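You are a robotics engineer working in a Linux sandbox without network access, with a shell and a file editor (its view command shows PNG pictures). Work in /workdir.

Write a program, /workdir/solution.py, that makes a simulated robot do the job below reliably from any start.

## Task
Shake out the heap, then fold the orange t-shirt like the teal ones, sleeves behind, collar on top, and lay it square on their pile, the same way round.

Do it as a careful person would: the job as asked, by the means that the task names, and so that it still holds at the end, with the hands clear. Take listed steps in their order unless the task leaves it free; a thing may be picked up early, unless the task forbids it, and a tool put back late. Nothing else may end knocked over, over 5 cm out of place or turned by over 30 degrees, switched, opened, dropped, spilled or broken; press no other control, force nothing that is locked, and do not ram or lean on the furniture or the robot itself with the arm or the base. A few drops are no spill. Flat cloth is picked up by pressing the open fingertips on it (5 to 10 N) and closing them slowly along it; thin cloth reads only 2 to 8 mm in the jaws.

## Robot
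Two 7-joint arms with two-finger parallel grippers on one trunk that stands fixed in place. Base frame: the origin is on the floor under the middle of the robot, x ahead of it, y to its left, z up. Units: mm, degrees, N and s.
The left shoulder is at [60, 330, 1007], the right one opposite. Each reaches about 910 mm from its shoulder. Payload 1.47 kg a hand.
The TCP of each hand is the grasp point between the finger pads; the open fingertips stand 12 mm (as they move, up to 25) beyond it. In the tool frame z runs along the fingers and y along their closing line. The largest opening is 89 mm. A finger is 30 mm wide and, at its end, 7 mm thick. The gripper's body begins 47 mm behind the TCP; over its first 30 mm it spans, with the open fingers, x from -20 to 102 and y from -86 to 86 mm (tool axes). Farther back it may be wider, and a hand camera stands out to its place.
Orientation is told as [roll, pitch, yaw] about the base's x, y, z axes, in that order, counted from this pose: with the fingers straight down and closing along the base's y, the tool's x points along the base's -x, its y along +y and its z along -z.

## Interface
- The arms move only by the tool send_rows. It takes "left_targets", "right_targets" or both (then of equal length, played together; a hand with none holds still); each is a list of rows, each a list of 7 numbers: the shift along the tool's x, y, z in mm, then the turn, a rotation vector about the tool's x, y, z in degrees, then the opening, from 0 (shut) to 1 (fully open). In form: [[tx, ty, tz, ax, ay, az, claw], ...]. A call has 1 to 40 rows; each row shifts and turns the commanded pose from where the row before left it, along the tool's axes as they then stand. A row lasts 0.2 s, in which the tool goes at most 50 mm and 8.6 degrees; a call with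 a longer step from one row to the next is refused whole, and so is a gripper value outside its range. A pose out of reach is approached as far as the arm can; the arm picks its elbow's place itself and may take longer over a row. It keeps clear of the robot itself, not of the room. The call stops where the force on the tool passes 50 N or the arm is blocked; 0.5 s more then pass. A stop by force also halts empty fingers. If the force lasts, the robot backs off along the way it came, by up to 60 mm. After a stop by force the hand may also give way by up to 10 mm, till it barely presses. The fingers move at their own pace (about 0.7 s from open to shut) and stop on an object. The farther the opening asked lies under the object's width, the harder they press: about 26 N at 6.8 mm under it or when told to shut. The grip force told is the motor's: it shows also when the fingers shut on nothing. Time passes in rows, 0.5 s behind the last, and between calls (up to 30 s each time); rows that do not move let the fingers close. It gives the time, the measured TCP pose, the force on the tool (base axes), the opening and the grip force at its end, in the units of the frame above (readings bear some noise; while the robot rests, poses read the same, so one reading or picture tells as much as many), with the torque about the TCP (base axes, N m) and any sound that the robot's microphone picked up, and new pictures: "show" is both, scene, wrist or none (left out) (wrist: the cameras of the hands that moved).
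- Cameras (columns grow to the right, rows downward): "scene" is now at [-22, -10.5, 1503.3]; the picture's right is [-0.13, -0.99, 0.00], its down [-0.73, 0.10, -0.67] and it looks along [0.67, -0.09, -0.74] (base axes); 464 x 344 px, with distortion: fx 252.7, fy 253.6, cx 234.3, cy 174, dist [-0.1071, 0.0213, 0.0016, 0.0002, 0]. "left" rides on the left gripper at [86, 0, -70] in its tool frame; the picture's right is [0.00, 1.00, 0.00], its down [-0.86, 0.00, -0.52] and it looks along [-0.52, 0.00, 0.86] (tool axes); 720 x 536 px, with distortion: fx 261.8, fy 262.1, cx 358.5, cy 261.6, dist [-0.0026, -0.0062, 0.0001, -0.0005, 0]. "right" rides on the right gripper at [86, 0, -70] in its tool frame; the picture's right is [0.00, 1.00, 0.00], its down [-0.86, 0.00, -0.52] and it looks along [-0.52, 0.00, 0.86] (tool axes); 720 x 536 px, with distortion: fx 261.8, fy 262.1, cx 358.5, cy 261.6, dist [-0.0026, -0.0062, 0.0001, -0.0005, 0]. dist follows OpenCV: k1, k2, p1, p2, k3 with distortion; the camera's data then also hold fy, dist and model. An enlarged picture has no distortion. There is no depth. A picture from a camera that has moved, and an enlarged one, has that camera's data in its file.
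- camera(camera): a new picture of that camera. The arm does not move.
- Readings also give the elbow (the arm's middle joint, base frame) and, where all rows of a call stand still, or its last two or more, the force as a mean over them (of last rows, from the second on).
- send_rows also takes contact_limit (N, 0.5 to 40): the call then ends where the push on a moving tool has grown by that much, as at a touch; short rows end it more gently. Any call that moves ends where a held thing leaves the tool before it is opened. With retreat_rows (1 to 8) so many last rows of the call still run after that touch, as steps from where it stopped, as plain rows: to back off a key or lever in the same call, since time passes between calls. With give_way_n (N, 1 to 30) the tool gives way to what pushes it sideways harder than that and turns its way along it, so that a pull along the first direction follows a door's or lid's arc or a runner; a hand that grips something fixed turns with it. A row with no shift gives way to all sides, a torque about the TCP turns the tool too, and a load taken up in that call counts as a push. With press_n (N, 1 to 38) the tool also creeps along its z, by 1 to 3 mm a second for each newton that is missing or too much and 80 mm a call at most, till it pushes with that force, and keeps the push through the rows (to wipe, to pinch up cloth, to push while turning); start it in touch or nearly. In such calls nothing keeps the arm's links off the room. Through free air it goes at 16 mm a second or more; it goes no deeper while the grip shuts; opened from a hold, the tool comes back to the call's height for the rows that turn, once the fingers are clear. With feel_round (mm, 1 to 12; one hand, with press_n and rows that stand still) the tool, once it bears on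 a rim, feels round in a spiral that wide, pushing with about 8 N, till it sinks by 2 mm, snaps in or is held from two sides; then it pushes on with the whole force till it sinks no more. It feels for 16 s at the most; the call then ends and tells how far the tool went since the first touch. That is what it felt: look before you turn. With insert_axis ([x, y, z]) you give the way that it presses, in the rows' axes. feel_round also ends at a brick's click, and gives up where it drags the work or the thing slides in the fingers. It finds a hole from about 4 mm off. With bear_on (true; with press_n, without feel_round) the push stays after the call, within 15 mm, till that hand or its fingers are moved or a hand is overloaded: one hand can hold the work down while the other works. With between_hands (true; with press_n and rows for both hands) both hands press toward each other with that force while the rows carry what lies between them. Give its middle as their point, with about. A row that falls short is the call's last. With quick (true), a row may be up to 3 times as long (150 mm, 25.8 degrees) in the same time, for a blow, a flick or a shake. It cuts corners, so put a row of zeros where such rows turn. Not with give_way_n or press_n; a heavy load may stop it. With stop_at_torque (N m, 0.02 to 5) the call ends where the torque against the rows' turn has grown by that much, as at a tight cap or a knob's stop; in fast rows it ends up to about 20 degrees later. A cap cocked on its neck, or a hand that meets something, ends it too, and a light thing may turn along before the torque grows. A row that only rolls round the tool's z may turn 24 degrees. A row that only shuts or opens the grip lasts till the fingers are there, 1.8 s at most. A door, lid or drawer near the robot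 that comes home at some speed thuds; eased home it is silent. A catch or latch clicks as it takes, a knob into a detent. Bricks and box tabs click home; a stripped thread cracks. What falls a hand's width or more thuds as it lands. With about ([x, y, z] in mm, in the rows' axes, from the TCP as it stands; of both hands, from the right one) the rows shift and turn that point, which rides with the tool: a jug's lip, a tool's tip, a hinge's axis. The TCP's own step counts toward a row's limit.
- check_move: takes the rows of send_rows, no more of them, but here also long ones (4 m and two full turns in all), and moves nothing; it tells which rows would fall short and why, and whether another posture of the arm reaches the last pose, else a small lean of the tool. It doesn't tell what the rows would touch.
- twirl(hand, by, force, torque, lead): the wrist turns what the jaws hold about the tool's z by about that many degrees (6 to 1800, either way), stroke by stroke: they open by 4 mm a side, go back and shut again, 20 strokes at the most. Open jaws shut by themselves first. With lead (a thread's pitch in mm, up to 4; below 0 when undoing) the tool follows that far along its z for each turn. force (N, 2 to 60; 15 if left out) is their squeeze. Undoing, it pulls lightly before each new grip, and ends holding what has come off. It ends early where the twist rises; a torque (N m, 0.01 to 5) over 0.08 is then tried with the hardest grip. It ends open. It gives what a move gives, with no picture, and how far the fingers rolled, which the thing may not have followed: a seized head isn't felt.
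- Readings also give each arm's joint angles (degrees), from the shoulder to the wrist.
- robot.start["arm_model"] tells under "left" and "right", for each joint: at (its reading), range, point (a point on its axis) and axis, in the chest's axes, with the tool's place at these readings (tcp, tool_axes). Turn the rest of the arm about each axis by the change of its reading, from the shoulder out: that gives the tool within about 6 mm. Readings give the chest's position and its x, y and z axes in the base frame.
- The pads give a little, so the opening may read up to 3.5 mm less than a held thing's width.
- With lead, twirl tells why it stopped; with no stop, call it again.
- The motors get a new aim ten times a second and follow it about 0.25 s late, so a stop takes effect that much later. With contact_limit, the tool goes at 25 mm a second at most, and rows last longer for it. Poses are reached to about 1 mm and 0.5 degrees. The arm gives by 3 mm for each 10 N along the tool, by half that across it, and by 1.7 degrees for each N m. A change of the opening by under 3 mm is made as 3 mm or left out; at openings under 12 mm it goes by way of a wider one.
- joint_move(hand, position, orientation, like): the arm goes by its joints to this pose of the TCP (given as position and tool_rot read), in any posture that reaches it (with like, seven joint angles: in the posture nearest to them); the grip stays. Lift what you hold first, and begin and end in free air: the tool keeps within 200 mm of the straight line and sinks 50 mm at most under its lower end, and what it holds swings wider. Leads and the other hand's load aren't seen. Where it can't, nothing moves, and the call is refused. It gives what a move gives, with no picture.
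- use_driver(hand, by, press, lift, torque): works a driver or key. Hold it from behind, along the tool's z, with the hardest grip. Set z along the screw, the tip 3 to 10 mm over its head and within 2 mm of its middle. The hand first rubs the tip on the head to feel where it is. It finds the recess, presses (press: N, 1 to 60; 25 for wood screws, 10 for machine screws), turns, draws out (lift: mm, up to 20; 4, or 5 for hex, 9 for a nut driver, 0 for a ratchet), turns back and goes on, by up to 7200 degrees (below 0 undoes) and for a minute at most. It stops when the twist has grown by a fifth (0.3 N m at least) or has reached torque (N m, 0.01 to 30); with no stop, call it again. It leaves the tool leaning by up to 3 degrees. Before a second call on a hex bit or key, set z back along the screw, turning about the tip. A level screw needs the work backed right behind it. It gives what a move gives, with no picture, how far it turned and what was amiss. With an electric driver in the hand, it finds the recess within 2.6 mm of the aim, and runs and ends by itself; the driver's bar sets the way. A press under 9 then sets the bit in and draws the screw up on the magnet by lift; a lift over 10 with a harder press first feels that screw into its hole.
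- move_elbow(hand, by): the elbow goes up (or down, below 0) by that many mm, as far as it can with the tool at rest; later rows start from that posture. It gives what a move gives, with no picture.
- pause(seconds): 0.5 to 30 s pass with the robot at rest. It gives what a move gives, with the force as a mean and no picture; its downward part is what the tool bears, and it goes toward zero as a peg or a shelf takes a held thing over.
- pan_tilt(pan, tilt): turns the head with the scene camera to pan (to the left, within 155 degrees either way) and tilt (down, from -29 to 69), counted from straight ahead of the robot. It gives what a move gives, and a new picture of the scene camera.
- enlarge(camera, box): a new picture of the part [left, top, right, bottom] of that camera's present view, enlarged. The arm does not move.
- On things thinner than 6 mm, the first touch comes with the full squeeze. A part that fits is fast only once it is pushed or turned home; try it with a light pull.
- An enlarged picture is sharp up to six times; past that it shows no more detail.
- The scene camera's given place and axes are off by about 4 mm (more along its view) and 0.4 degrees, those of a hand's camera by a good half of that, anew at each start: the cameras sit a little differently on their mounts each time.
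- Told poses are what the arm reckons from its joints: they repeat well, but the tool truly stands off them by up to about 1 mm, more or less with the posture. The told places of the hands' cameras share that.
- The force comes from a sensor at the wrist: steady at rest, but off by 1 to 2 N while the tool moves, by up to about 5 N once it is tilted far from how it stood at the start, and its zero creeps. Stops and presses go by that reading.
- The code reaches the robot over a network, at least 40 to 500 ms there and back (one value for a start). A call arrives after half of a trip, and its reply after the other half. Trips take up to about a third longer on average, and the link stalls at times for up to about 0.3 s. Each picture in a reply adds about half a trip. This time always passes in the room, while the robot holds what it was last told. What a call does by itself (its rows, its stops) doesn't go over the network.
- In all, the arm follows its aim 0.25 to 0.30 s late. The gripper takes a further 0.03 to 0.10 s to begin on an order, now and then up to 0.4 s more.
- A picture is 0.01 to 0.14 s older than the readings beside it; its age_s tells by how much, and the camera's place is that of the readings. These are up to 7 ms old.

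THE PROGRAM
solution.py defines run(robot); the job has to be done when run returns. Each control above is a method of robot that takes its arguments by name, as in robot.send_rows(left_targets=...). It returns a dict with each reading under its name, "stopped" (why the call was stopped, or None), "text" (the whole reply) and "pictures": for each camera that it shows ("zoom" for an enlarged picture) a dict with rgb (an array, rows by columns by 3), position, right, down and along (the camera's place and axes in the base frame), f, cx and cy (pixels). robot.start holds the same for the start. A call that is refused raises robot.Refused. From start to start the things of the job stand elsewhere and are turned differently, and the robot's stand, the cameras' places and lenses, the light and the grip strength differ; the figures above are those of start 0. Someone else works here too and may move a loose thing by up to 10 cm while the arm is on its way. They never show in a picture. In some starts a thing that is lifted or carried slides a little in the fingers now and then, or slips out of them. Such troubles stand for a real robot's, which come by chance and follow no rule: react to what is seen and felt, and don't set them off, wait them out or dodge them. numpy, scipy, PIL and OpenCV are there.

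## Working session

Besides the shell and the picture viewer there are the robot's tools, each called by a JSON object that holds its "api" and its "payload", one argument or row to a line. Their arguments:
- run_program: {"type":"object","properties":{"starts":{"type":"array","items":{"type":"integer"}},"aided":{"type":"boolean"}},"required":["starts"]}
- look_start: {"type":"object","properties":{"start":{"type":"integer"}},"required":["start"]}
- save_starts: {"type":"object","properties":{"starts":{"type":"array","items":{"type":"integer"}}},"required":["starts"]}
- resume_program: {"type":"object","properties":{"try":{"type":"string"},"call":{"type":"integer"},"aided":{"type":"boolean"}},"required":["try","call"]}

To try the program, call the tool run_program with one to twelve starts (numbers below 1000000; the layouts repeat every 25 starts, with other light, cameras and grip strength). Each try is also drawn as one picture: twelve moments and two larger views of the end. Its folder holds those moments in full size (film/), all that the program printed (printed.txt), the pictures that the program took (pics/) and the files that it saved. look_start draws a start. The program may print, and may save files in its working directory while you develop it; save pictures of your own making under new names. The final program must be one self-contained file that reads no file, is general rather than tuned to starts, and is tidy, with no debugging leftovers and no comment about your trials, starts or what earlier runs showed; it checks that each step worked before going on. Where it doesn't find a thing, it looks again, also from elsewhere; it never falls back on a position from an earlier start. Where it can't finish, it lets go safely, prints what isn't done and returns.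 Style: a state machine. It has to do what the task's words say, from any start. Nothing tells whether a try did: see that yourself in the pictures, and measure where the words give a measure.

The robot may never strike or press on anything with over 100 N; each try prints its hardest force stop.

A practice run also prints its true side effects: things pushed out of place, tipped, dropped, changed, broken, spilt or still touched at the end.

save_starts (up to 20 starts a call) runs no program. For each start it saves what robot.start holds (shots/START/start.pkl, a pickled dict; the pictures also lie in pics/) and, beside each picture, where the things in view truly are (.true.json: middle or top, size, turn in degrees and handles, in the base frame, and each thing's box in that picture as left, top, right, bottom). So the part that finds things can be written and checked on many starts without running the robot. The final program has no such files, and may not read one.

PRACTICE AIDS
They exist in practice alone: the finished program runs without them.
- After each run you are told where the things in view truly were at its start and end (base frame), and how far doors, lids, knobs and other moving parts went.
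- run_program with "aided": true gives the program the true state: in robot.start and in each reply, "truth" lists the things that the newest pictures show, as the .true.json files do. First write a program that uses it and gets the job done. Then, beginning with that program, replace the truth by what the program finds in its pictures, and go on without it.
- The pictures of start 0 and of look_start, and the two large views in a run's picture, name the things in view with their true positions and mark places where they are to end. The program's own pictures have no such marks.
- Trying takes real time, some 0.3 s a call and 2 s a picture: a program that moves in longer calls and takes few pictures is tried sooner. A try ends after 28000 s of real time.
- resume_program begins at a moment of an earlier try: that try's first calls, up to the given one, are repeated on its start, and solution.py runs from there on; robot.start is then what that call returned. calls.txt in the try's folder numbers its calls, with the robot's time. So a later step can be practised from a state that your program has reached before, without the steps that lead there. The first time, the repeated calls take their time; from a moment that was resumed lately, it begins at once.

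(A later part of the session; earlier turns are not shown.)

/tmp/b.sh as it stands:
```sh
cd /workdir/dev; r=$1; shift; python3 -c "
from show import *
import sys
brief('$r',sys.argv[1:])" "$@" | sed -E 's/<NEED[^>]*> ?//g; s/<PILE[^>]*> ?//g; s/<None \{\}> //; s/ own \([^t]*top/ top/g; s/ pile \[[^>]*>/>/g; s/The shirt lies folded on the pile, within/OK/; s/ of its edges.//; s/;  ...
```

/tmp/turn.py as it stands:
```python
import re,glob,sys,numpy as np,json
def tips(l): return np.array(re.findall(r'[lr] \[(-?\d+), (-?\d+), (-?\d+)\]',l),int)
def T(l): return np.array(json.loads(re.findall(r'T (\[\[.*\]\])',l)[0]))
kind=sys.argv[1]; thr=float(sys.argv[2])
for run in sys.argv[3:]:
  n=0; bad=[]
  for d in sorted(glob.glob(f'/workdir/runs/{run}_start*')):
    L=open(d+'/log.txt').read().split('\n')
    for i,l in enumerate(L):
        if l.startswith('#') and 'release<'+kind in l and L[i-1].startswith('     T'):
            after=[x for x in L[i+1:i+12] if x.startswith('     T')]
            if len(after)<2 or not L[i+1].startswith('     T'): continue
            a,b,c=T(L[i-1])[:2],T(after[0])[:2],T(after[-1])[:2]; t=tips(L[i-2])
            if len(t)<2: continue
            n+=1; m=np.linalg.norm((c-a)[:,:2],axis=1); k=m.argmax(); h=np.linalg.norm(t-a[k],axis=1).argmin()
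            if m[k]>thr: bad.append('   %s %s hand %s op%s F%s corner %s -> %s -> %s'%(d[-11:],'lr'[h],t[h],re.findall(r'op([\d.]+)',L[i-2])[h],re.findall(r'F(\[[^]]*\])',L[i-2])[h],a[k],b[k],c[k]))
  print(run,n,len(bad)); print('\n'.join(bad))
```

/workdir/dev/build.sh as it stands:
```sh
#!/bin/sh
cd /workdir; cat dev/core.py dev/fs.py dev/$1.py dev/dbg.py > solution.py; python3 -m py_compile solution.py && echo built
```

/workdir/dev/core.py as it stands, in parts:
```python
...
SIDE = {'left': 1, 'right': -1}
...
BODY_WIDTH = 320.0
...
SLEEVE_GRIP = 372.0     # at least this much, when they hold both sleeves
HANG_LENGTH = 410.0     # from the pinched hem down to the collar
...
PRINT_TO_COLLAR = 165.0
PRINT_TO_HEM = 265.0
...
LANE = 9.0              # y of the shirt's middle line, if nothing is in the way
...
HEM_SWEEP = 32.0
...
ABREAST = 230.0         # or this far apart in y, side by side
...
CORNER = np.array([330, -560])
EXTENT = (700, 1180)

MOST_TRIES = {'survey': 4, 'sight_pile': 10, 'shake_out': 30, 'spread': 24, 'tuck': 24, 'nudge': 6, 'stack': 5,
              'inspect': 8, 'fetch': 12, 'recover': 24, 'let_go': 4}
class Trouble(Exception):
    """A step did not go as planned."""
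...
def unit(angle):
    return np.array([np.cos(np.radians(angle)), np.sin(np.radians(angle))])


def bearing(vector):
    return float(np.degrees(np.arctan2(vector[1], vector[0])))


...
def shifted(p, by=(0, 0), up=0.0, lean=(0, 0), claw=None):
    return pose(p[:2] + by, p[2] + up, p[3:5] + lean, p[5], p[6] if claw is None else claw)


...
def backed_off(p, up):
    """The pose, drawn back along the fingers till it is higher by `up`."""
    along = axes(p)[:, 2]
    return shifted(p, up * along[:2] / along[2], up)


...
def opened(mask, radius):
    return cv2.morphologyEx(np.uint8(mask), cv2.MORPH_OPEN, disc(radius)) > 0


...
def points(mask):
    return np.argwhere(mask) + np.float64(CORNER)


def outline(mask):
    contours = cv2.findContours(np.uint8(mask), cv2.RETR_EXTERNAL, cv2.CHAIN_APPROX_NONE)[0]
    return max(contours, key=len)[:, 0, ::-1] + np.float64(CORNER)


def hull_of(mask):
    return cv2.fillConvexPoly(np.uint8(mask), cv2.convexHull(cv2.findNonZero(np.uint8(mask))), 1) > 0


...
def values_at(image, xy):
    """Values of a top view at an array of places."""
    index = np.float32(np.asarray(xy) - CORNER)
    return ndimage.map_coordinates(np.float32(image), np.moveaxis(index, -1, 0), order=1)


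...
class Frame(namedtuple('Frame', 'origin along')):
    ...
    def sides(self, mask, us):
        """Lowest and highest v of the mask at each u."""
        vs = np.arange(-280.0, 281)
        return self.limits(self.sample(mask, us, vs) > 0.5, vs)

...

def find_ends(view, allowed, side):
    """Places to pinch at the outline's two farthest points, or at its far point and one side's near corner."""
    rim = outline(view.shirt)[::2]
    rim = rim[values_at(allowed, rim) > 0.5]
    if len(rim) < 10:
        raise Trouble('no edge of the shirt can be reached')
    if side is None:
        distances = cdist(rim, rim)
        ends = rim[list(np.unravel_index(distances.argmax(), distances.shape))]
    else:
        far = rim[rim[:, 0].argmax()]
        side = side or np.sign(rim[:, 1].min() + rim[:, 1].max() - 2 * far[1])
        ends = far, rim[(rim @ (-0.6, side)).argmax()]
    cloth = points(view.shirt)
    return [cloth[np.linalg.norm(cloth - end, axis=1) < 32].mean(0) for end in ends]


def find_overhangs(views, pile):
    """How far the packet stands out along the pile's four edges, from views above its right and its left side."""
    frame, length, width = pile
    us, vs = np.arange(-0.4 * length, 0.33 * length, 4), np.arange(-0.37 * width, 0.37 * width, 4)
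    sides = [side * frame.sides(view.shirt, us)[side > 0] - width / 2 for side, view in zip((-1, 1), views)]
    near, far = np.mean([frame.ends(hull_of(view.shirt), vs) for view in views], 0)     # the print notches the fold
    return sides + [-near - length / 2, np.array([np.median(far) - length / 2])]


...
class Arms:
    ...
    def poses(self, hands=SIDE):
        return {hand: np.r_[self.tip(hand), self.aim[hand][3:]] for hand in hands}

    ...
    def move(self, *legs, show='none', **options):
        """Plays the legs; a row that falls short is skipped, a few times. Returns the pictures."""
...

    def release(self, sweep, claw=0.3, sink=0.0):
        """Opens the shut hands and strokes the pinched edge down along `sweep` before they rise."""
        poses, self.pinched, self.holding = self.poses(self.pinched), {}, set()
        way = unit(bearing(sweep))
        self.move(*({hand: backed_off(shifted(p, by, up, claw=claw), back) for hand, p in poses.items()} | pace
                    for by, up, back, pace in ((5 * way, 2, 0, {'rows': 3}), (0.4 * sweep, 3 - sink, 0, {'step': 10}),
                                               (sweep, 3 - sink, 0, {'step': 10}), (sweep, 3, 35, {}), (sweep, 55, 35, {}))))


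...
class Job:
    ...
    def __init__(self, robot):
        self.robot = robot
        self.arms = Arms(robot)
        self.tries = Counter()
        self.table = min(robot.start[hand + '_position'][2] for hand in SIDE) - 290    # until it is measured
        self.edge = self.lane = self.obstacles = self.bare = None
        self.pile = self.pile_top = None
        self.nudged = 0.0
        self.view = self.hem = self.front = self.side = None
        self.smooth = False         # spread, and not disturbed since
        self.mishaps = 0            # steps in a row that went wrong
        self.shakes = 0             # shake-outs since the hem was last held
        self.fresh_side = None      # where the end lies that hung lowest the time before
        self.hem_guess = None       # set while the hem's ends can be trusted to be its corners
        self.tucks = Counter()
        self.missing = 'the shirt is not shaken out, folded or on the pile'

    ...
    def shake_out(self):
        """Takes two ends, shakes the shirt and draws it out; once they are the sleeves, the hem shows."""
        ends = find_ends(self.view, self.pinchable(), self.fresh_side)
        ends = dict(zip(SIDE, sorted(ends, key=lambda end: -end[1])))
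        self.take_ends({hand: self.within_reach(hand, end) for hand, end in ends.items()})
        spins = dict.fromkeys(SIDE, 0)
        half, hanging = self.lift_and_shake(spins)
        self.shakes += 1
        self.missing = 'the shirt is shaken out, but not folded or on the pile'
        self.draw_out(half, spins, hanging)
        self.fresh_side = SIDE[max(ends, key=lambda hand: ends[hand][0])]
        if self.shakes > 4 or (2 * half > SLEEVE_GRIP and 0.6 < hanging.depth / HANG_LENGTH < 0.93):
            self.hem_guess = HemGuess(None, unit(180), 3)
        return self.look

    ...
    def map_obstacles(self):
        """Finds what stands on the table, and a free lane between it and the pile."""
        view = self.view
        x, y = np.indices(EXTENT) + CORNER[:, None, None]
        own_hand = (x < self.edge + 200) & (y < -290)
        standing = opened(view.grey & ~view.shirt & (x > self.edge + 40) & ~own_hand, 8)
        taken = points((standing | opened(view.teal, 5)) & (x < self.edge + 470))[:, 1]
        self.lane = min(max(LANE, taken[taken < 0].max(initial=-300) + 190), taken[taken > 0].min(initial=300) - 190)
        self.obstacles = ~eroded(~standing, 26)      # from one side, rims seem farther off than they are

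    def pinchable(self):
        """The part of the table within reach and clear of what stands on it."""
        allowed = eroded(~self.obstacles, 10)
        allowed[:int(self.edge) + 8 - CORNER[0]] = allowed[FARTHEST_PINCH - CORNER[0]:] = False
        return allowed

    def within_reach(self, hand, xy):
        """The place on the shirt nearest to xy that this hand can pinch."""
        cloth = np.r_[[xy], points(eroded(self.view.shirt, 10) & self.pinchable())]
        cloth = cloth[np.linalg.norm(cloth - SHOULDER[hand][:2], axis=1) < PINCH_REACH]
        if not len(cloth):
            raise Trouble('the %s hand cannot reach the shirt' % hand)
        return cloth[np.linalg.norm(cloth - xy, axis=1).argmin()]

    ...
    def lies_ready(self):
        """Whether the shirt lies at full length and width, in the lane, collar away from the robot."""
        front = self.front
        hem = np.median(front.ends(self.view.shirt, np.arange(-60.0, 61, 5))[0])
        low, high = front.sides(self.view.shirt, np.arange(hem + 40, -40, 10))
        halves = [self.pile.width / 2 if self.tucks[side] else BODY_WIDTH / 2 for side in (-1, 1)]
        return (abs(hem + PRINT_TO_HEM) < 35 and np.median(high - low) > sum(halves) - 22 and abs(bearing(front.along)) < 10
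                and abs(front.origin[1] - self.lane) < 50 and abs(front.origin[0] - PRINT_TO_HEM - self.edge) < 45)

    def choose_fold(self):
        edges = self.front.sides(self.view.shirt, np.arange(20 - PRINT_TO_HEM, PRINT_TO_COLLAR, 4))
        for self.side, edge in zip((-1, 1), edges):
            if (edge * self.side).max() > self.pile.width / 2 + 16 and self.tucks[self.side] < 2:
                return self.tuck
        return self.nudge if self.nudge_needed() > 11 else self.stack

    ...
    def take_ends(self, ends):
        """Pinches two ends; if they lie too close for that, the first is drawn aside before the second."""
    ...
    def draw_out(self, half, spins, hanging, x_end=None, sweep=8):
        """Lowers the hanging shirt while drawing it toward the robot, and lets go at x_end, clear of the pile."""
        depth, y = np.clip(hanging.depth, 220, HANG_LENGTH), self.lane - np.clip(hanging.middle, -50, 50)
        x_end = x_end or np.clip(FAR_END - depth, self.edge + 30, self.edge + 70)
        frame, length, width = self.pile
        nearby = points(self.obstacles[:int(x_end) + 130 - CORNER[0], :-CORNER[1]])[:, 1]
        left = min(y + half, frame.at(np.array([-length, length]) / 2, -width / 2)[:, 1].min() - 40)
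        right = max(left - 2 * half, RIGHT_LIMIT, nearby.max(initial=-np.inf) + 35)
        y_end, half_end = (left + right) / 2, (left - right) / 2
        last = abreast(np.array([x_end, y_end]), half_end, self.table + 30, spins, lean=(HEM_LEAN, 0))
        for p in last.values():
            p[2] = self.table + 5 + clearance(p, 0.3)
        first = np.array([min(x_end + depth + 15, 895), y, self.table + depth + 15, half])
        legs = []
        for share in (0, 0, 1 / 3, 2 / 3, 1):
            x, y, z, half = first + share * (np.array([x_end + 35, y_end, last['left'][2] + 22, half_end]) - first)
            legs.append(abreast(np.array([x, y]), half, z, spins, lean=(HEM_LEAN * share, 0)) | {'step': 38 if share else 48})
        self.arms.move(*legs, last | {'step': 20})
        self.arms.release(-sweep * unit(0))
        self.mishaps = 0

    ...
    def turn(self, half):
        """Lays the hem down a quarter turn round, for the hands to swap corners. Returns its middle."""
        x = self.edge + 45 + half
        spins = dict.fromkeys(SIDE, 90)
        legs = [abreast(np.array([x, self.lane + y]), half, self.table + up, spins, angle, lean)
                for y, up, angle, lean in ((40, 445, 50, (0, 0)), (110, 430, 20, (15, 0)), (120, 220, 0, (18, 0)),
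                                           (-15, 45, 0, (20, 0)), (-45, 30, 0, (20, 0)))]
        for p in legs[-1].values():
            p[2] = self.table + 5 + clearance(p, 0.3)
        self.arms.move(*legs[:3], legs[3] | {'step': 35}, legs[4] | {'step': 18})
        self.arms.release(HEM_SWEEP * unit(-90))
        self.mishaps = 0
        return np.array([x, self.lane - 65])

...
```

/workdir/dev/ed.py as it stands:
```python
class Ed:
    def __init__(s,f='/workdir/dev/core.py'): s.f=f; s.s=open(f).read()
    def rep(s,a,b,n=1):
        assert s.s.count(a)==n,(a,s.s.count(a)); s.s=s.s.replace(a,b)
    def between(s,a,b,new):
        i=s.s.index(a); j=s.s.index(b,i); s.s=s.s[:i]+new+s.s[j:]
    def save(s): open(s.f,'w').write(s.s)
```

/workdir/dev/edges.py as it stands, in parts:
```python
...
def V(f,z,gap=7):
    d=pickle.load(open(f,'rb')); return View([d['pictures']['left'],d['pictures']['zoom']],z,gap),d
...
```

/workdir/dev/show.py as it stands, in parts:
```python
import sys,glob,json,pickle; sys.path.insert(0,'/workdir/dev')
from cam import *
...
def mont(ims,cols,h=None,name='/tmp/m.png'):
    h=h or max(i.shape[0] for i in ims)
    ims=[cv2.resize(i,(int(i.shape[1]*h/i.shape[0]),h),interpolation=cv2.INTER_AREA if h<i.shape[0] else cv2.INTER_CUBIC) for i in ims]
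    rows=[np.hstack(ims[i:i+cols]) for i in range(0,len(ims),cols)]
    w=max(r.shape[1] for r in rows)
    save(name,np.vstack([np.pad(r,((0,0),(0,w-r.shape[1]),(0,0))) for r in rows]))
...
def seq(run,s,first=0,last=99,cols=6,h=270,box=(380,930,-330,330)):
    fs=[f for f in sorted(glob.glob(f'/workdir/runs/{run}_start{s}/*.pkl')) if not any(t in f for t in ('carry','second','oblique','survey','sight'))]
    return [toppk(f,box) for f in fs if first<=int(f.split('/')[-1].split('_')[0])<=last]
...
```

View /tmp/m.png

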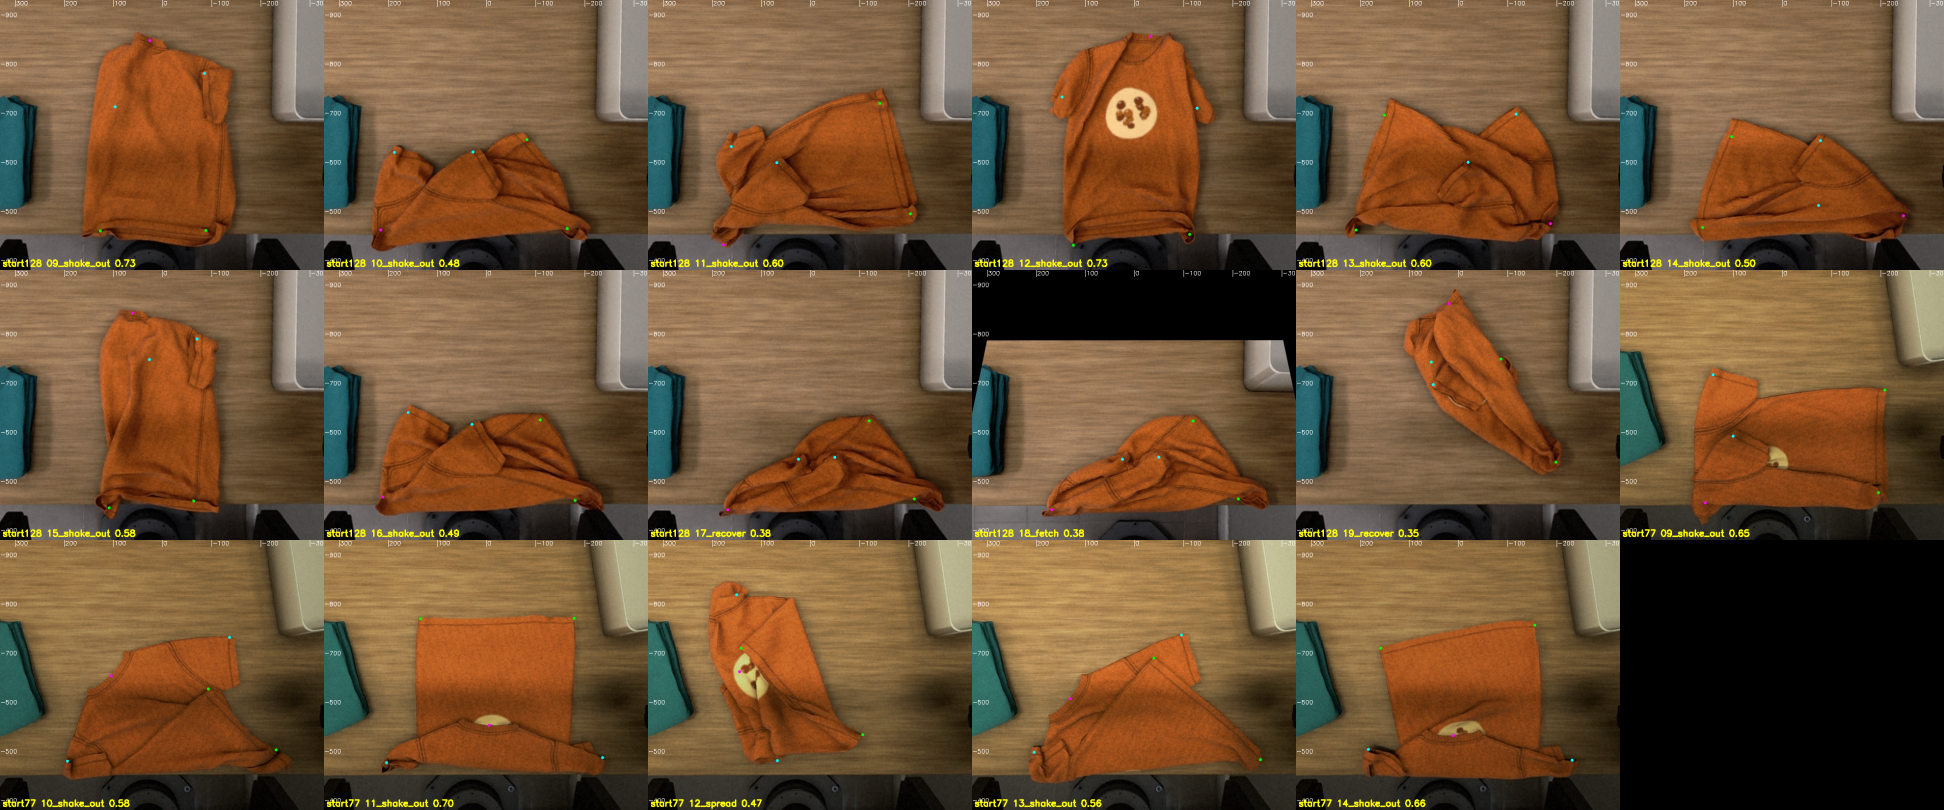

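```bash
cd /workdir/dev; cat > /tmp/e5.py <<'E'
import sys; sys.path.insert(0,'/workdir/dev')
from ed import Ed
e=Ed()
e.between('def find_ends(','def find_overhangs','''def find_ends(view, allowed, side):
    """Two places to pinch on the outline, the second of them the more likely to be a fresh end.

    They are its two farthest points (side None), its two far corners (0), or one side's near corner and its far point.
    """
    rim = outline(view.shirt)[::2]
    rim = rim[values_at(allowed, rim) > 0.5]
    if len(rim) < 10:
        raise Trouble('no edge of the shirt can be reached')
    cloth = points(view.shirt)
    corners = [rim[(rim @ (0.5, way)).argmax()] for way in (1, -1)]
    if side:
        ends = rim[(rim @ (-0.6, side)).argmax()], rim[rim[:, 0].argmax()]
    elif side == 0 and corners[0][1] - corners[1][1] > ABREAST + 30:
        ends = sorted(corners, key=lambda end: abs(end[1] - cloth[:, 1].mean()))
    else:
        distances = cdist(rim, rim)
        ends = sorted(rim[list(np.unravel_index(distances.argmax(), distances.shape))], key=lambda end: end[0])
    return [cloth[np.linalg.norm(cloth - end, axis=1) < 32].mean(0) for end in ends]


''')
e.rep('''        ends = find_ends(self.view, self.pinchable(), self.fresh_side)
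        ends = dict(zip(SIDE, sorted(ends, key=lambda end: -end[1])))
        self.take_ends({hand: self.within_reach(hand, end) for hand, end in ends.items()})
''','''        last_side = self.fresh_side
        old, fresh = find_ends(self.view, self.pinchable(), last_side)
        side = 1 if fresh[1] > old[1] else -1
        self.take_ends({hand: self.within_reach(hand, fresh if SIDE[hand] == side else old) for hand in SIDE})
''')
e.rep('''        self.fresh_side = SIDE[max(ends, key=lambda hand: ends[hand][0])]
        if self.shakes > 4 or (2 * half > SLEEVE_GRIP and 0.6 < hanging.depth / HANG_LENGTH < 0.93):
''','''        length = hanging.depth / HANG_LENGTH
        self.fresh_side = 0 if length > 0.96 and last_side != 0 else side
        if self.shakes > 4 or (2 * half > SLEEVE_GRIP and 0.6 < length < 0.93):
''')
e.rep("self.fresh_side = None      # where the end lies that hung lowest the time before","self.fresh_side = None      # where the end lies that hung lowest the time before; 0 after a hang at full length")
e.rep("def release(self, sweep, claw=0.3, sink=0.0):","def release(self, sweep, claw=0.3, sink=0.0, back=35.0):")
e.rep('''        self.move(*({hand: backed_off(shifted(p, by, up, claw=claw), back) for hand, p in poses.items()} | pace
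                    for by, up, back, pace in ((5 * way, 2, 0, {'rows': 3}), (0.4 * sweep, 3 - sink, 0, {'step': 10}),
                                               (sweep, 3 - sink, 0, {'step': 10}), (sweep, 3, 35, {}), (sweep, 55, 35, {}))))
''','''        legs = ((5 * way, 2, 0, {'rows': 3}), (0.4 * sweep, 3 - sink, 0, {'step': 10}), (sweep, 3 - sink, 0, {'step': 10}))
        legs += ((sweep, 3, back, {}),) * (back > 0) + ((sweep, 90 - back, back, {}),)
        self.move(*({hand: backed_off(shifted(p, by, up, claw=claw), off) for hand, p in poses.items()} | pace
                    for by, up, off, pace in legs))
''')
e.rep("self.arms.release(HEM_SWEEP * unit(-90))","self.arms.release(HEM_SWEEP * unit(-90), back=0)")
e.rep("standing = opened(view.grey & ~view.shirt & (x","standing = opened(view.grey & ~hull_of(view.shirt) & (x")
e.rep('''        self.lane = min(max(LANE, taken[taken < 0].max(initial=-300) + 190), taken[taken > 0].min(initial=300) - 190)
''','''        lane = min(max(LANE, taken[taken < 0].max(initial=-300) + 190), taken[taken > 0].min(initial=300) - 190)
        self.lane = np.clip(lane, LANE - 50, LANE + 50)
''')
e.rep("y_end, half_end = (left + right) / 2, (left - right) / 2","y_end, half_end = (left + right) / 2, max((left - right) / 2, min(half, ABREAST / 2))")
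e.between("        halves = [self.pile.width / 2 if self.tucks","        for self.side, edge in","""        tucked = sum(self.tucks[side] > 0 for side in (-1, 1))
        least_width = (BODY_WIDTH - 22, (BODY_WIDTH + self.pile.width) / 2 - 28, self.pile.width - 22)[tucked]
        return (abs(hem + PRINT_TO_HEM) < 35 and np.median(high - low) > least_width and abs(bearing(front.along)) < 10
                and abs(front.origin[1] - self.lane) < (70 if tucked else 50)
                and abs(front.origin[0] - PRINT_TO_HEM - self.edge) < 45)

    def choose_fold(self):
        \"\"\"The next fold. A tuck draws the shirt toward its side, so the side with more room comes first.\"\"\"
        edges = self.front.sides(self.view.shirt, np.arange(20 - PRINT_TO_HEM, PRINT_TO_COLLAR, 4))
""")
e.rep('''        for self.side, edge in zip((-1, 1), edges):
            if (edge * self.side).max() > self.pile.width / 2 + 16 and self.tucks[self.side] < 2:
''','''        for self.side in (1, -1) if self.front.origin[1] < -LANE else (-1, 1):
            if (edges[self.side > 0] * self.side).max() > self.pile.width / 2 + 16 and self.tucks[self.side] < 2:
''')
e.rep("'shake_out': 30,","'shake_out': 45,")
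e.save()
E
python3 /tmp/e5.py; grep -n -A22 "def lies_ready" core.py; python3 - <<'E'
from edges import *
from show import mont
ims=[]
for f in ['027_start168/11_sight_pile','027_start94/06_spread','027_start128/09_shake_out','027_start128/12_shake_out','027_start77/07_spread','027_start80/06_tuck']:
    v,d=V('/workdir/runs/'+f+'.pkl',743)
    m=np.zeros_like(v.rgb); m[v.wood]=(90,70,40); m[v.grey]=(150,150,150); m[v.teal]=(0,200,200); m[v.orange]=(255,100,0)
    for k,q in enumerate(find_ends(v,np.ones(EXTENT,bool),0)): cv2.circle(m,(int(q[1]-CORNER[1]),int(q[0]-CORNER[0])),9,(0,255*k,255),-1)
    ims+=[np.ascontiguousarray(m[60:660,160:1060][::-1,::-1])]
mont(ims,3,260)
E
```

```text
1008:    def lies_ready(self):
1009-        """Whether the shirt lies at full length and width, in the lane, collar away from the robot."""
1010-        front = self.front
1011-        hem = np.median(front.ends(self.view.shirt, np.arange(-60.0, 61, 5))[0])
1012-        low, high = front.sides(self.view.shirt, np.arange(hem + 40, -40, 10))
1013-        tucked = sum(self.tucks[side] > 0 for side in (-1, 1))
1014-        least_width = (BODY_WIDTH - 22, (BODY_WIDTH + self.pile.width) / 2 - 28, self.pile.width - 22)[tucked]
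1015-        return (abs(hem + PRINT_TO_HEM) < 35 and np.median(high - low) > least_width and abs(bearing(front.along)) < 10
1016-                and abs(front.origin[1] - self.lane) < (70 if tucked else 50)
1017-                and abs(front.origin[0] - PRINT_TO_HEM - self.edge) < 45)
1018-
1019-    def choose_fold(self):
1020-        """The next fold. A tuck draws the shirt toward its side, so the side with more room comes first."""
1021-        edges = self.front.sides(self.view.shirt, np.arange(20 - PRINT_TO_HEM, PRINT_TO_COLLAR, 4))
1022-        for self.side in (1, -1) if self.front.origin[1] < -LANE else (-1, 1):
1023-            if (edges[self.side > 0] * self.side).max() > self.pile.width / 2 + 16 and self.tucks[self.side] < 2:
1024-                return self.tuck
1025-        return self.nudge if self.nudge_needed() > 11 else self.stack
1026-
1027-    def nudge_needed(self):
1028-        """How far the pile's side should be pushed to bring its collar end within the right arm's reach."""
1029-        frame, length, width = self.pile
1030-        room = frame.sample(self.view.wood, 0.3 * length + np.arange(-20.0, 21), width / 2 + np.arange(60.0, 110))
```

View /tmp/m.png

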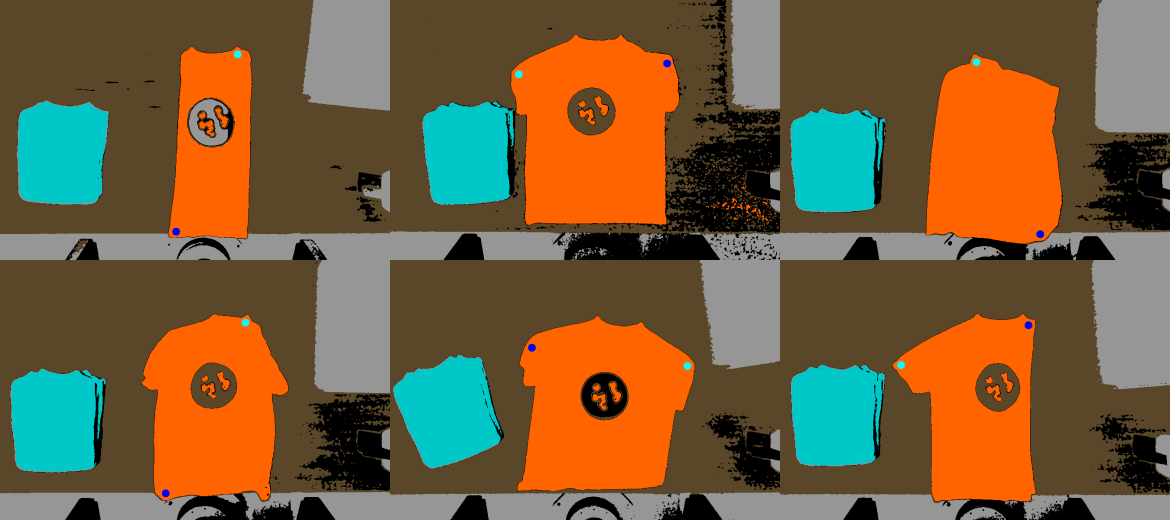

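```bash
cd /workdir/dev; cat > /tmp/e6.py <<'E'
import sys; sys.path.insert(0,'/workdir/dev')
from ed import Ed
e=Ed()
e.rep("(rim @ (0.5, way))","(rim @ (0.3, way))")
e.rep("> ABREAST + 30:","> ABREAST + 15:")
e.rep('''        glare = self.rgb[..., 0] > 245
        self.orange = lit & (red > 0.22) & (yellow > -0.1) | glare & (yellow > 0.2)
''','''        glare = self.rgb[..., 0] > 245
        least_red = np.interp(self.rgb[..., 0], (50, 100), (0.32, 0.22))        # wood reddens in deep shade
        self.orange = lit & (red > least_red) & (yellow > -0.1) | glare & (yellow > 0.2)
''')
e.save()
E
python3 /tmp/e6.py; python3 - <<'E'
from edges import *
from show import mont
ims=[]
for f in ['027_start94/03_survey','027_start94/06_spread','027_start128/09_shake_out','027_start128/12_shake_out','027_start168/04_shake_out','027_start94/12_final']:
    v,d=V('/workdir/runs/'+f+'.pkl',743)
    m=np.zeros_like(v.rgb); m[v.wood]=(90,70,40); m[v.grey]=(150,150,150); m[v.teal]=(0,200,200); m[v.orange]=(255,100,0)
    for k,q in enumerate(find_ends(v,np.ones(EXTENT,bool),0)): cv2.circle(m,(int(q[1]-CORNER[1]),int(q[0]-CORNER[0])),9,(0,255*k,255),-1)
    ims+=[np.ascontiguousarray(m[60:660,160:1060][::-1,::-1])]
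mont(ims,3,260)
E
./build.sh v23; cp core.py core_028.py
```

```text
built
```

View /tmp/m.png

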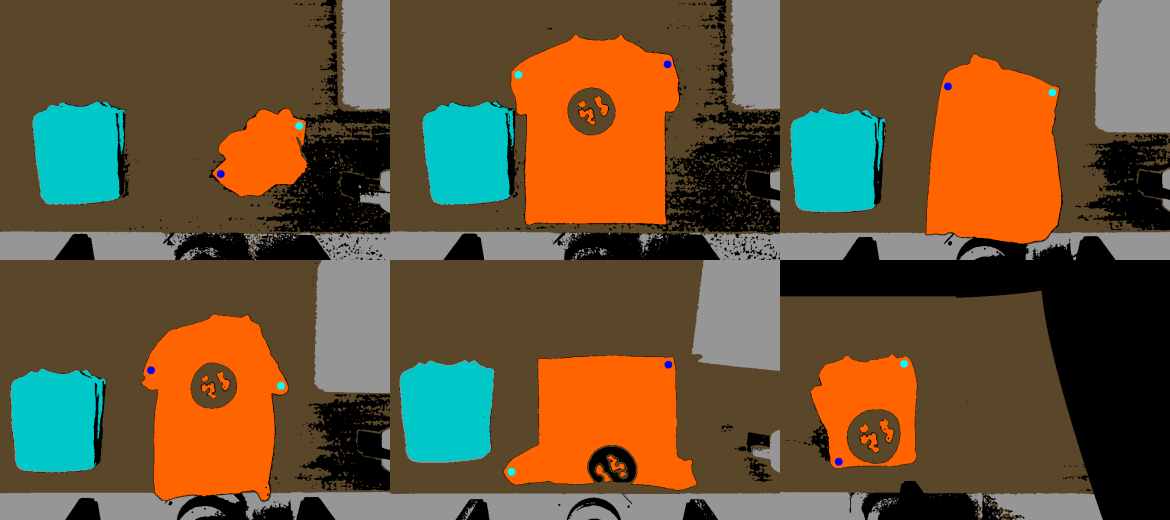

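{"api": "run_program", "payload": {
  "starts": [94,77,128,168,171,119,110,134,159,137,126,123],
  "aided": true
}}

```text
start 94: the program ran to its end; ended at 354 s after 156 calls; force stops 0; side effects: none; picture: runs/028_start94/film.png
truly, at the start (base frame, mm): orange t-shirt middle [635.0, -109.0, 772.0], its own corners (two of the hem, then the upper outer ends) [[714.0, -105.0, 741.0], [642.0, -114.0, 741.0], [586.0, -11.0, 741.0], [690.0, -186.0, 741.0]], the middle of its top edge [551.0, -87.0, 745.0], 20% lying open
truly, at the end (base frame, mm): orange t-shirt middle [624.0, 306.0, 800.0], its own corners (two of the hem, then the upper outer ends) [[698.0, 369.0, 790.0], [672.0, 242.0, 783.0], [660.0, 317.0, 799.0], [660.0, 339.0, 787.0]], the middle of its top edge [745.0, 307.0, 783.0], 29% lying open; folded teal t-shirt middle [634.0, 303.0, 771.0], turned -86.0 degrees; folded teal t-shirt middle [648.0, 298.0, 750.0], turned -89.0 degrees; washing basket middle [882.0, -393.0, 780.0], turned -179.0 degrees

start 77: the program ran to its end; ended at 297 s after 122 calls; force stops 0; side effects: none; picture: runs/028_start77/film.png
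truly, at the start (base frame, mm): orange t-shirt middle [635.0, -59.0, 772.0], its own corners (two of the hem, then the upper outer ends) [[714.0, -55.0, 741.0], [642.0, -64.0, 741.0], [586.0, 39.0, 741.0], [690.0, -136.0, 741.0]], the middle of its top edge [551.0, -37.0, 745.0], 20% lying open
truly, at the end (base frame, mm): orange t-shirt middle [633.0, 319.0, 799.0], its own corners (two of the hem, then the upper outer ends) [[691.0, 369.0, 783.0], [676.0, 303.0, 783.0], [667.0, 319.0, 794.0], [662.0, 342.0, 787.0]], the middle of its top edge [754.0, 335.0, 783.0], 28% lying open; folded teal t-shirt middle [643.0, 319.0, 771.0], turned -80.0 degrees; folded teal t-shirt middle [657.0, 326.0, 750.0], turned -80.0 degrees; washing basket middle [893.0, -334.0, 780.0], turned -171.0 degrees

start 128: the program ran to its end; ended at 565 s after 273 calls; force stops 0; side effects: none; picture: runs/028_start128/film.png
truly, at the start (base frame, mm): orange t-shirt middle [635.0, -59.0, 772.0], its own corners (two of the hem, then the upper outer ends) [[714.0, -55.0, 741.0], [642.0, -64.0, 741.0], [586.0, 39.0, 741.0], [690.0, -136.0, 741.0]], the middle of its top edge [551.0, -37.0, 745.0], 20% lying open; folded teal t-shirt middle [619.0, 355.0, 771.0], turned -89.0 degrees; folded teal t-shirt middle [630.0, 347.0, 750.0], turned -92.0 degrees
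truly, at the end (base frame, mm): orange t-shirt middle [550.0, 26.0, 749.0], its own corners (two of the hem, then the upper outer ends) [[520.0, 173.0, 784.0], [612.0, 96.0, 748.0], [478.0, -205.0, 762.0], [755.0, 126.0, 746.0]], the middle of its top edge [648.0, -108.0, 742.0], 58% lying open; washing basket middle [812.0, -336.0, 780.0], turned -179.0 degrees

start 168: the program ran to its end; ended at 363 s after 151 calls; force stops 0; side effects: none; picture: runs/028_start168/film.png
truly, at the start (base frame, mm): orange t-shirt middle [635.0, -59.0, 772.0], its own corners (two of the hem, then the upper outer ends) [[714.0, -54.0, 741.0], [642.0, -63.0, 741.0], [586.0, 39.0, 741.0], [690.0, -136.0, 741.0]], the middle of its top edge [551.0, -37.0, 745.0], 20% lying open
truly, at the end (base frame, mm): orange t-shirt middle [631.0, 343.0, 800.0], its own corners (two of the hem, then the upper outer ends) [[685.0, 369.0, 786.0], [691.0, 319.0, 791.0], [675.0, 340.0, 789.0], [658.0, 355.0, 813.0]], the middle of its top edge [747.0, 337.0, 783.0], 28% lying open; folded teal t-shirt middle [638.0, 344.0, 771.0], turned -93.0 degrees; folded teal t-shirt middle [650.0, 340.0, 750.0], turned -92.0 degrees; washing basket middle [888.0, -316.0, 780.0], turned 174.0 degrees

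start 171: the program ran to its end; ended at 429 s after 163 calls; force stops 0; side effects: none; picture: runs/028_start171/film.png
truly, at the start (base frame, mm): orange t-shirt middle [635.0, -59.0, 772.0], its own corners (two of the hem, then the upper outer ends) [[714.0, -54.0, 741.0], [642.0, -63.0, 741.0], [586.0, 39.0, 741.0], [690.0, -136.0, 741.0]], the middle of its top edge [551.0, -37.0, 745.0], 20% lying open; folded teal t-shirt middle [642.0, 356.0, 771.0], turned -87.0 degrees; folded teal t-shirt middle [653.0, 349.0, 750.0], turned -90.0 degrees
truly, at the end (base frame, mm): orange t-shirt middle [629.0, 345.0, 800.0], its own corners (two of the hem, then the upper outer ends) [[725.0, 396.0, 788.0], [663.0, 332.0, 783.0], [663.0, 342.0, 800.0], [665.0, 356.0, 786.0]], the middle of its top edge [749.0, 340.0, 783.0], 29% lying open; folded teal t-shirt middle [638.0, 343.0, 771.0], turned -93.0 degrees; washing basket middle [819.0, -356.0, 780.0], turned 178.0 degrees; folded teal t-shirt middle [650.0, 340.0, 750.0], turned -93.0 degrees

start 119: the program ran to its end; ended at 264 s after 110 calls; force stops 0; side effects: none; picture: runs/028_start119/film.png
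truly, at the start (base frame, mm): orange t-shirt middle [635.0, -109.0, 772.0], its own corners (two of the hem, then the upper outer ends) [[714.0, -105.0, 741.0], [642.0, -114.0, 741.0], [586.0, -11.0, 741.0], [690.0, -186.0, 741.0]], the middle of its top edge [551.0, -87.0, 745.0], 20% lying open; folded teal t-shirt middle [634.0, 303.0, 771.0], turned -86.0 degrees; folded teal t-shirt middle [648.0, 298.0, 750.0], turned -89.0 degrees
truly, at the end (base frame, mm): orange t-shirt middle [627.0, 300.0, 797.0], its own corners (two of the hem, then the upper outer ends) [[694.0, 328.0, 791.0], [710.0, 253.0, 788.0], [668.0, 276.0, 799.0], [659.0, 310.0, 793.0]], the middle of its top edge [746.0, 311.0, 783.0], 28% lying open; folded teal t-shirt middle [634.0, 303.0, 771.0], turned -86.0 degrees; folded teal t-shirt middle [648.0, 298.0, 750.0], turned -89.0 degrees; washing basket middle [882.0, -393.0, 780.0], turned -179.0 degrees

start 110: the program ran to its end; ended at 248 s after 106 calls; force stops 0; side effects: none; picture: runs/028_start110/film.png
truly, at the start (base frame, mm): orange t-shirt middle [641.0, -41.0, 772.0], its own corners (two of the hem, then the upper outer ends) [[562.0, -45.0, 741.0], [634.0, -36.0, 741.0], [690.0, -139.0, 741.0], [586.0, 36.0, 741.0]], the middle of its top edge [725.0, -63.0, 745.0], 21% lying open; folded teal t-shirt middle [634.0, 354.0, 771.0], turned -86.0 degrees; folded teal t-shirt middle [647.0, 349.0, 750.0], turned -89.0 degrees
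truly, at the end (base frame, mm): orange t-shirt middle [624.0, 339.0, 798.0], its own corners (two of the hem, then the upper outer ends) [[686.0, 367.0, 790.0], [656.0, 313.0, 788.0], [664.0, 311.0, 789.0], [672.0, 349.0, 789.0]], the middle of its top edge [739.0, 341.0, 783.0], 28% lying open; folded teal t-shirt middle [632.0, 345.0, 771.0], turned -91.0 degrees; folded teal t-shirt middle [644.0, 344.0, 750.0], turned -91.0 degrees; washing basket middle [905.0, -336.0, 780.0], turned -170.0 degrees

start 134: the program ran to its end; ended at 254 s after 108 calls; force stops 0; side effects: none; picture: runs/028_start134/film.png
truly, at the start (base frame, mm): orange t-shirt middle [635.0, -59.0, 772.0], its own corners (two of the hem, then the upper outer ends) [[714.0, -54.0, 741.0], [642.0, -63.0, 741.0], [586.0, 39.0, 741.0], [690.0, -136.0, 741.0]], the middle of its top edge [551.0, -37.0, 745.0], 20% lying open; folded teal t-shirt middle [633.0, 357.0, 771.0], turned -92.0 degrees; folded teal t-shirt middle [643.0, 347.0, 750.0], turned -94.0 degrees
truly, at the end (base frame, mm): orange t-shirt middle [615.0, 360.0, 800.0], its own corners (two of the hem, then the upper outer ends) [[671.0, 379.0, 790.0], [659.0, 350.0, 786.0], [658.0, 354.0, 797.0], [646.0, 396.0, 792.0]], the middle of its top edge [733.0, 351.0, 783.0], 27% lying open; folded teal t-shirt middle [633.0, 357.0, 771.0], turned -92.0 degrees; folded teal t-shirt middle [643.0, 347.0, 750.0], turned -94.0 degrees; washing basket middle [866.0, -357.0, 780.0], turned 178.0 degrees

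start 159: the program ran to its end; ended at 267 s after 111 calls; force stops 0; side effects: none; picture: runs/028_start159/film.png
truly, at the start (base frame, mm): orange t-shirt middle [635.0, -59.0, 772.0], its own corners (two of the hem, then the upper outer ends) [[714.0, -54.0, 741.0], [642.0, -63.0, 741.0], [586.0, 39.0, 741.0], [690.0, -136.0, 741.0]], the middle of its top edge [551.0, -37.0, 745.0], 20% lying open; folded teal t-shirt middle [633.0, 357.0, 771.0], turned -92.0 degrees; folded teal t-shirt middle [643.0, 347.0, 750.0], turned -94.0 degrees
truly, at the end (base frame, mm): orange t-shirt middle [623.0, 357.0, 799.0], its own corners (two of the hem, then the upper outer ends) [[699.0, 398.0, 785.0], [678.0, 340.0, 783.0], [645.0, 346.0, 795.0], [678.0, 357.0, 793.0]], the middle of its top edge [744.0, 347.0, 783.0], 29% lying open; folded teal t-shirt middle [633.0, 357.0, 771.0], turned -92.0 degrees; folded teal t-shirt middle [643.0, 347.0, 750.0], turned -94.0 degrees; washing basket middle [866.0, -357.0, 780.0], turned 178.0 degrees

start 137: the program ran to its end; ended at 617 s after 225 calls; force stops 0; side effects: none; picture: runs/028_start137/film.png
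truly, at the start (base frame, mm): orange t-shirt middle [641.0, -41.0, 772.0], its own corners (two of the hem, then the upper outer ends) [[562.0, -45.0, 741.0], [634.0, -36.0, 741.0], [690.0, -139.0, 741.0], [586.0, 36.0, 741.0]], the middle of its top edge [725.0, -63.0, 745.0], 21% lying open; folded teal t-shirt middle [642.0, 356.0, 771.0], turned -87.0 degrees; folded teal t-shirt middle [653.0, 349.0, 750.0], turned -90.0 degrees
truly, at the end (base frame, mm): orange t-shirt middle [632.0, 344.0, 800.0], its own corners (two of the hem, then the upper outer ends) [[705.0, 375.0, 787.0], [662.0, 328.0, 789.0], [681.0, 337.0, 799.0], [672.0, 328.0, 782.0]], the middle of its top edge [751.0, 343.0, 782.0], 28% lying open; folded teal t-shirt middle [638.0, 343.0, 771.0], turned -93.0 degrees; folded teal t-shirt middle [650.0, 340.0, 750.0], turned -93.0 degrees; washing basket middle [874.0, -323.0, 780.0], turned 174.0 degrees

start 126: the program ran to its end; ended at 574 s after 241 calls; force stops 0; side effects: none; picture: runs/028_start126/film.png
truly, at the start (base frame, mm): orange t-shirt middle [635.0, -59.0, 772.0], its own corners (two of the hem, then the upper outer ends) [[714.0, -54.0, 741.0], [642.0, -63.0, 741.0], [586.0, 39.0, 741.0], [690.0, -136.0, 741.0]], the middle of its top edge [551.0, -37.0, 745.0], 20% lying open
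truly, at the end (base frame, mm): orange t-shirt middle [609.0, -11.0, 747.0], its own corners (two of the hem, then the upper outer ends) [[504.0, -264.0, 746.0], [655.0, -25.0, 741.0], [508.0, 222.0, 748.0], [784.0, -118.0, 741.0]], the middle of its top edge [724.0, 121.0, 742.0], 66% lying open; folded teal t-shirt middle [612.0, 356.0, 771.0], turned -86.0 degrees; folded teal t-shirt middle [626.0, 351.0, 750.0], turned -89.0 degrees; washing basket middle [871.0, -318.0, 780.0], turned 176.0 degrees

start 123: the program ran to its end; ended at 218 s after 96 calls; force stops 0; side effects: none; picture: runs/028_start123/film.png
truly, at the start (base frame, mm): orange t-shirt middle [641.0, -41.0, 772.0], its own corners (two of the hem, then the upper outer ends) [[562.0, -45.0, 741.0], [634.0, -36.0, 741.0], [690.0, -139.0, 741.0], [586.0, 36.0, 741.0]], the middle of its top edge [725.0, -63.0, 745.0], 21% lying open; folded teal t-shirt middle [648.0, 354.0, 771.0], turned -91.0 degrees; folded teal t-shirt middle [658.0, 344.0, 750.0], turned -94.0 degrees
truly, at the end (base frame, mm): orange t-shirt middle [638.0, 339.0, 802.0], its own corners (two of the hem, then the upper outer ends) [[663.0, 366.0, 783.0], [670.0, 293.0, 791.0], [686.0, 320.0, 783.0], [673.0, 338.0, 782.0]], the middle of its top edge [754.0, 326.0, 792.0], 27% lying open; folded teal t-shirt middle [648.0, 354.0, 771.0], turned -91.0 degrees; folded teal t-shirt middle [658.0, 344.0, 750.0], turned -94.0 degrees; washing basket middle [873.0, -325.0, 780.0], turned -163.0 degrees
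```

```bash
W=1700 /tmp/b.sh 028 94 77 128 168 171 119 110 134 159 137 126 123
```

```text
survey sh spread sh sh spread spread <OFF -2> tuck tuck stack inspect <FINAL (-102, -86) (-106, 82) (95, -96) (97, 87) w 168 183 neck (111, -3) top 828.0> <OK 9 mm>
survey sh spread spread <OFF 8> tuck tuck nudge sight_pile stack inspect <FINAL (-94, -88) (-104, 78) (105, -89) (101, 92) w 166 181 neck (112, -3) top 825.0> <OK 12 mm>
survey sh spread <BASKET [828.0, -339.0, 780.0] [819.0, -336.0, 780.0]> <spread: no cloth in the right hand> recover <BASKET [819.0, -336.0, 780.0] [812.0, -336.0, 780.0]> spread spread sh <sh: there is no room for the right hand> recover sh <sh: there is no room for the right hand> recover sh <sh: there is no room for the right hand> recover fetch recover sh sh sh sh <sh: there is no room for the right hand> recover sh <sh: there is no room for the right hand> recover sh <sh: there is no room for the right hand> recover fetch ['right row 2 (row 2: the arm is stretched; short by 0.0 mm and 0.0 degrees)'] ['right row 2 (row 2: the arm is stretched; short by 1.0 mm and 0.0 degrees)'] recover sh sh sh sh sh <dev time limit>
survey sh sh sh sh spread <OFF 6> tuck tuck nudge sight_pile stack inspect <FINAL (-99, -84) (-104, 79) (111, -85) (105, 77) w 163 162 neck (109, -1) top 828.0> <OK 8 mm>
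survey sh spread sh sh spread spread <OFF 3> tuck tuck nudge sight_pile stack inspect <FINAL (-100, -86) (-107, 75) (99, -101) (105, 90) w 161 191 neck (111, 2) top 826.0> <OK 12 mm>
survey sh spread spread <OFF 5> tuck tuck stack inspect <FINAL (-104, -78) (-105, 81) (103, -93) (106, 88) w 159 181 neck (112, 0) top 822.0> <OK 10 mm>
survey sh spread <OFF 8> tuck tuck nudge sight_pile stack inspect <FINAL (-106, -81) (-109, 82) (89, -106) (104, 83) w 163 189 neck (107, -2) top 825.0> <OK 15 mm>
survey sh spread spread <OFF 7> tuck tuck stack inspect <FINAL (-109, -78) (-116, 75) (106, -85) (98, 85) w 153 170 neck (100, -2) top 825.0> <OK 14 mm>
survey sh spread spread <OFF 5> tuck tuck stack inspect <FINAL (-106, -82) (-106, 82) (104, -93) (97, 97) w 164 190 neck (111, -6) top 825.0> <OK 11 mm>
survey sh spread <OFF 8> tuck tuck nudge sight_pile stack inspect <FINAL (-103, -89) (-104, 87) (101, -86) (92, 108) w 176 194 neck (116, 14) top 826.0> <inspect: the shirt is not square on the pile (26 mm off)> fetch recover sh sh sh spread <OFF 1> tuck tuck stack inspect <FINAL (-104, -78) (-106, 81) (103, -84) (110, 79) w 159 163 neck (112, 5) top 825.0> <OK 8 mm>
survey sh sh sh sh sh sh sh sh sh sh spread <spread: the shirt does not hang from both hem corners> sh <sh: there is no room for the right hand> recover sh <sh: there is no room for the right hand> recover sh <sh: there is no room for the right hand> recover fetch ['right row 3 (row 3: the arm is stretched; short by 0.0 mm and 0.0 degrees)'] ['right row 1 (row 1: the arm is stretched; short by 0.0 mm and 0.0 degrees)'] <fetch: no cloth in the right hand> recover sh <dev time limit>
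survey sh spread <OFF 12> tuck tuck stack inspect <FINAL (-104, -79) (-101, 82) (104, -101) (100, 63) w 161 164 neck (106, -26) top 832.0> <OK 19 mm>
```

```bash
cd /workdir/dev; python3 /tmp/turn.py turn 40 028; python3 -c "
from show import *
mont(seq('028',126,4,15)+seq('028',168,4,5)+seq('028',94,4,5)+seq('028',171,4,5)+seq('028',128,4,9),6,270)
"; for s in 126 168; do grep -h -E "find_hem|find_hanging" ../runs/028_start$s/log.txt | cut -c1-130 | head -20 | sed 's/array//g; s/find_hanging Hanging//'; echo; done
```

```text
028 9 4
   28_start159 l hand [771 -36 753] op3.2 F[-1.0, 0.0, 0.6] corner [778 -36 768] -> [798 -92 744] -> [798 -92 744]
   28_start171 l hand [778 -37 754] op1.6 F[-1.3, -3.3, 0.9] corner [786 -35 772] -> [789 -79 860] -> [666 201 754]
   28_start171 r hand [496 -36 749] op1.9 F[1.2, -0.1, 0.1] corner [473 -37 749] -> [476 -77 743] -> [476 -77 743]
   028_start94 l hand [784 -36 754] op1.7 F[-1.5, 0.0, 0.0] corner [795 -37 770] -> [792 -80 861] -> [671 179 775]
   (depth=126.0, middle=-40.50322580645161, print_seen=False)
   (depth=400.0, middle=15.478680505057183, print_seen=False)
   (depth=278.0, middle=-1.2881731550565119, print_seen=False)
   find_hem Hem(corners=[([705.14, 149.9 ]), ([467.69, 223.46])], inward=([-0.26, -0.96]))
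   (depth=388.0, middle=-1.7637085379802193, print_seen=True)
   (depth=264.0, middle=-9.88746298124383, print_seen=False)
   find_hem Hem(corners=[([ 474.2 , -186.25]), ([ 664.61, -111.96])], inward=([-0.33,  0.94]))
   (depth=230.0, middle=-98.31454580670153, print_seen=False)
   find_hem None
   (depth=424.0, middle=7.642977291841884, print_seen=True)
   find_hem Hem(corners=[([451.42, 127.93]), ([ 471.38, -136.63])], inward=([1.  , 0.07]))
   (depth=242.0, middle=20.96577787108965, print_seen=False)
   find_hem None
   (depth=416.0, middle=3.40266140956136, print_seen=True)
   find_hem None
   (depth=358.0, middle=14.98795601326584, print_seen=False)
   find_hem Hem(corners=[([776.91, -99.21]), ([728.4 , 143.18])], inward=([-0.98, -0.2 ]))
   (depth=420.0, middle=-5.012211792581792, print_seen=True)
   (depth=216.0, middle=-9.54481881754609, print_seen=False)

   (depth=276.0, middle=-18.182022471910113, print_seen=False)
   (depth=350.0, middle=3.545377558221595, print_seen=False)
   (depth=350.0, middle=-1.2721640542717303, print_seen=False)
   (depth=334.0, middle=10.24125159642401, print_seen=False)
   find_hem Hem(corners=[([ 756.62, -107.75]), ([713.37, 150.56])], inward=([-0.99, -0.16]))
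   (depth=412.0, middle=-12.079623660597614, print_seen=False)
```

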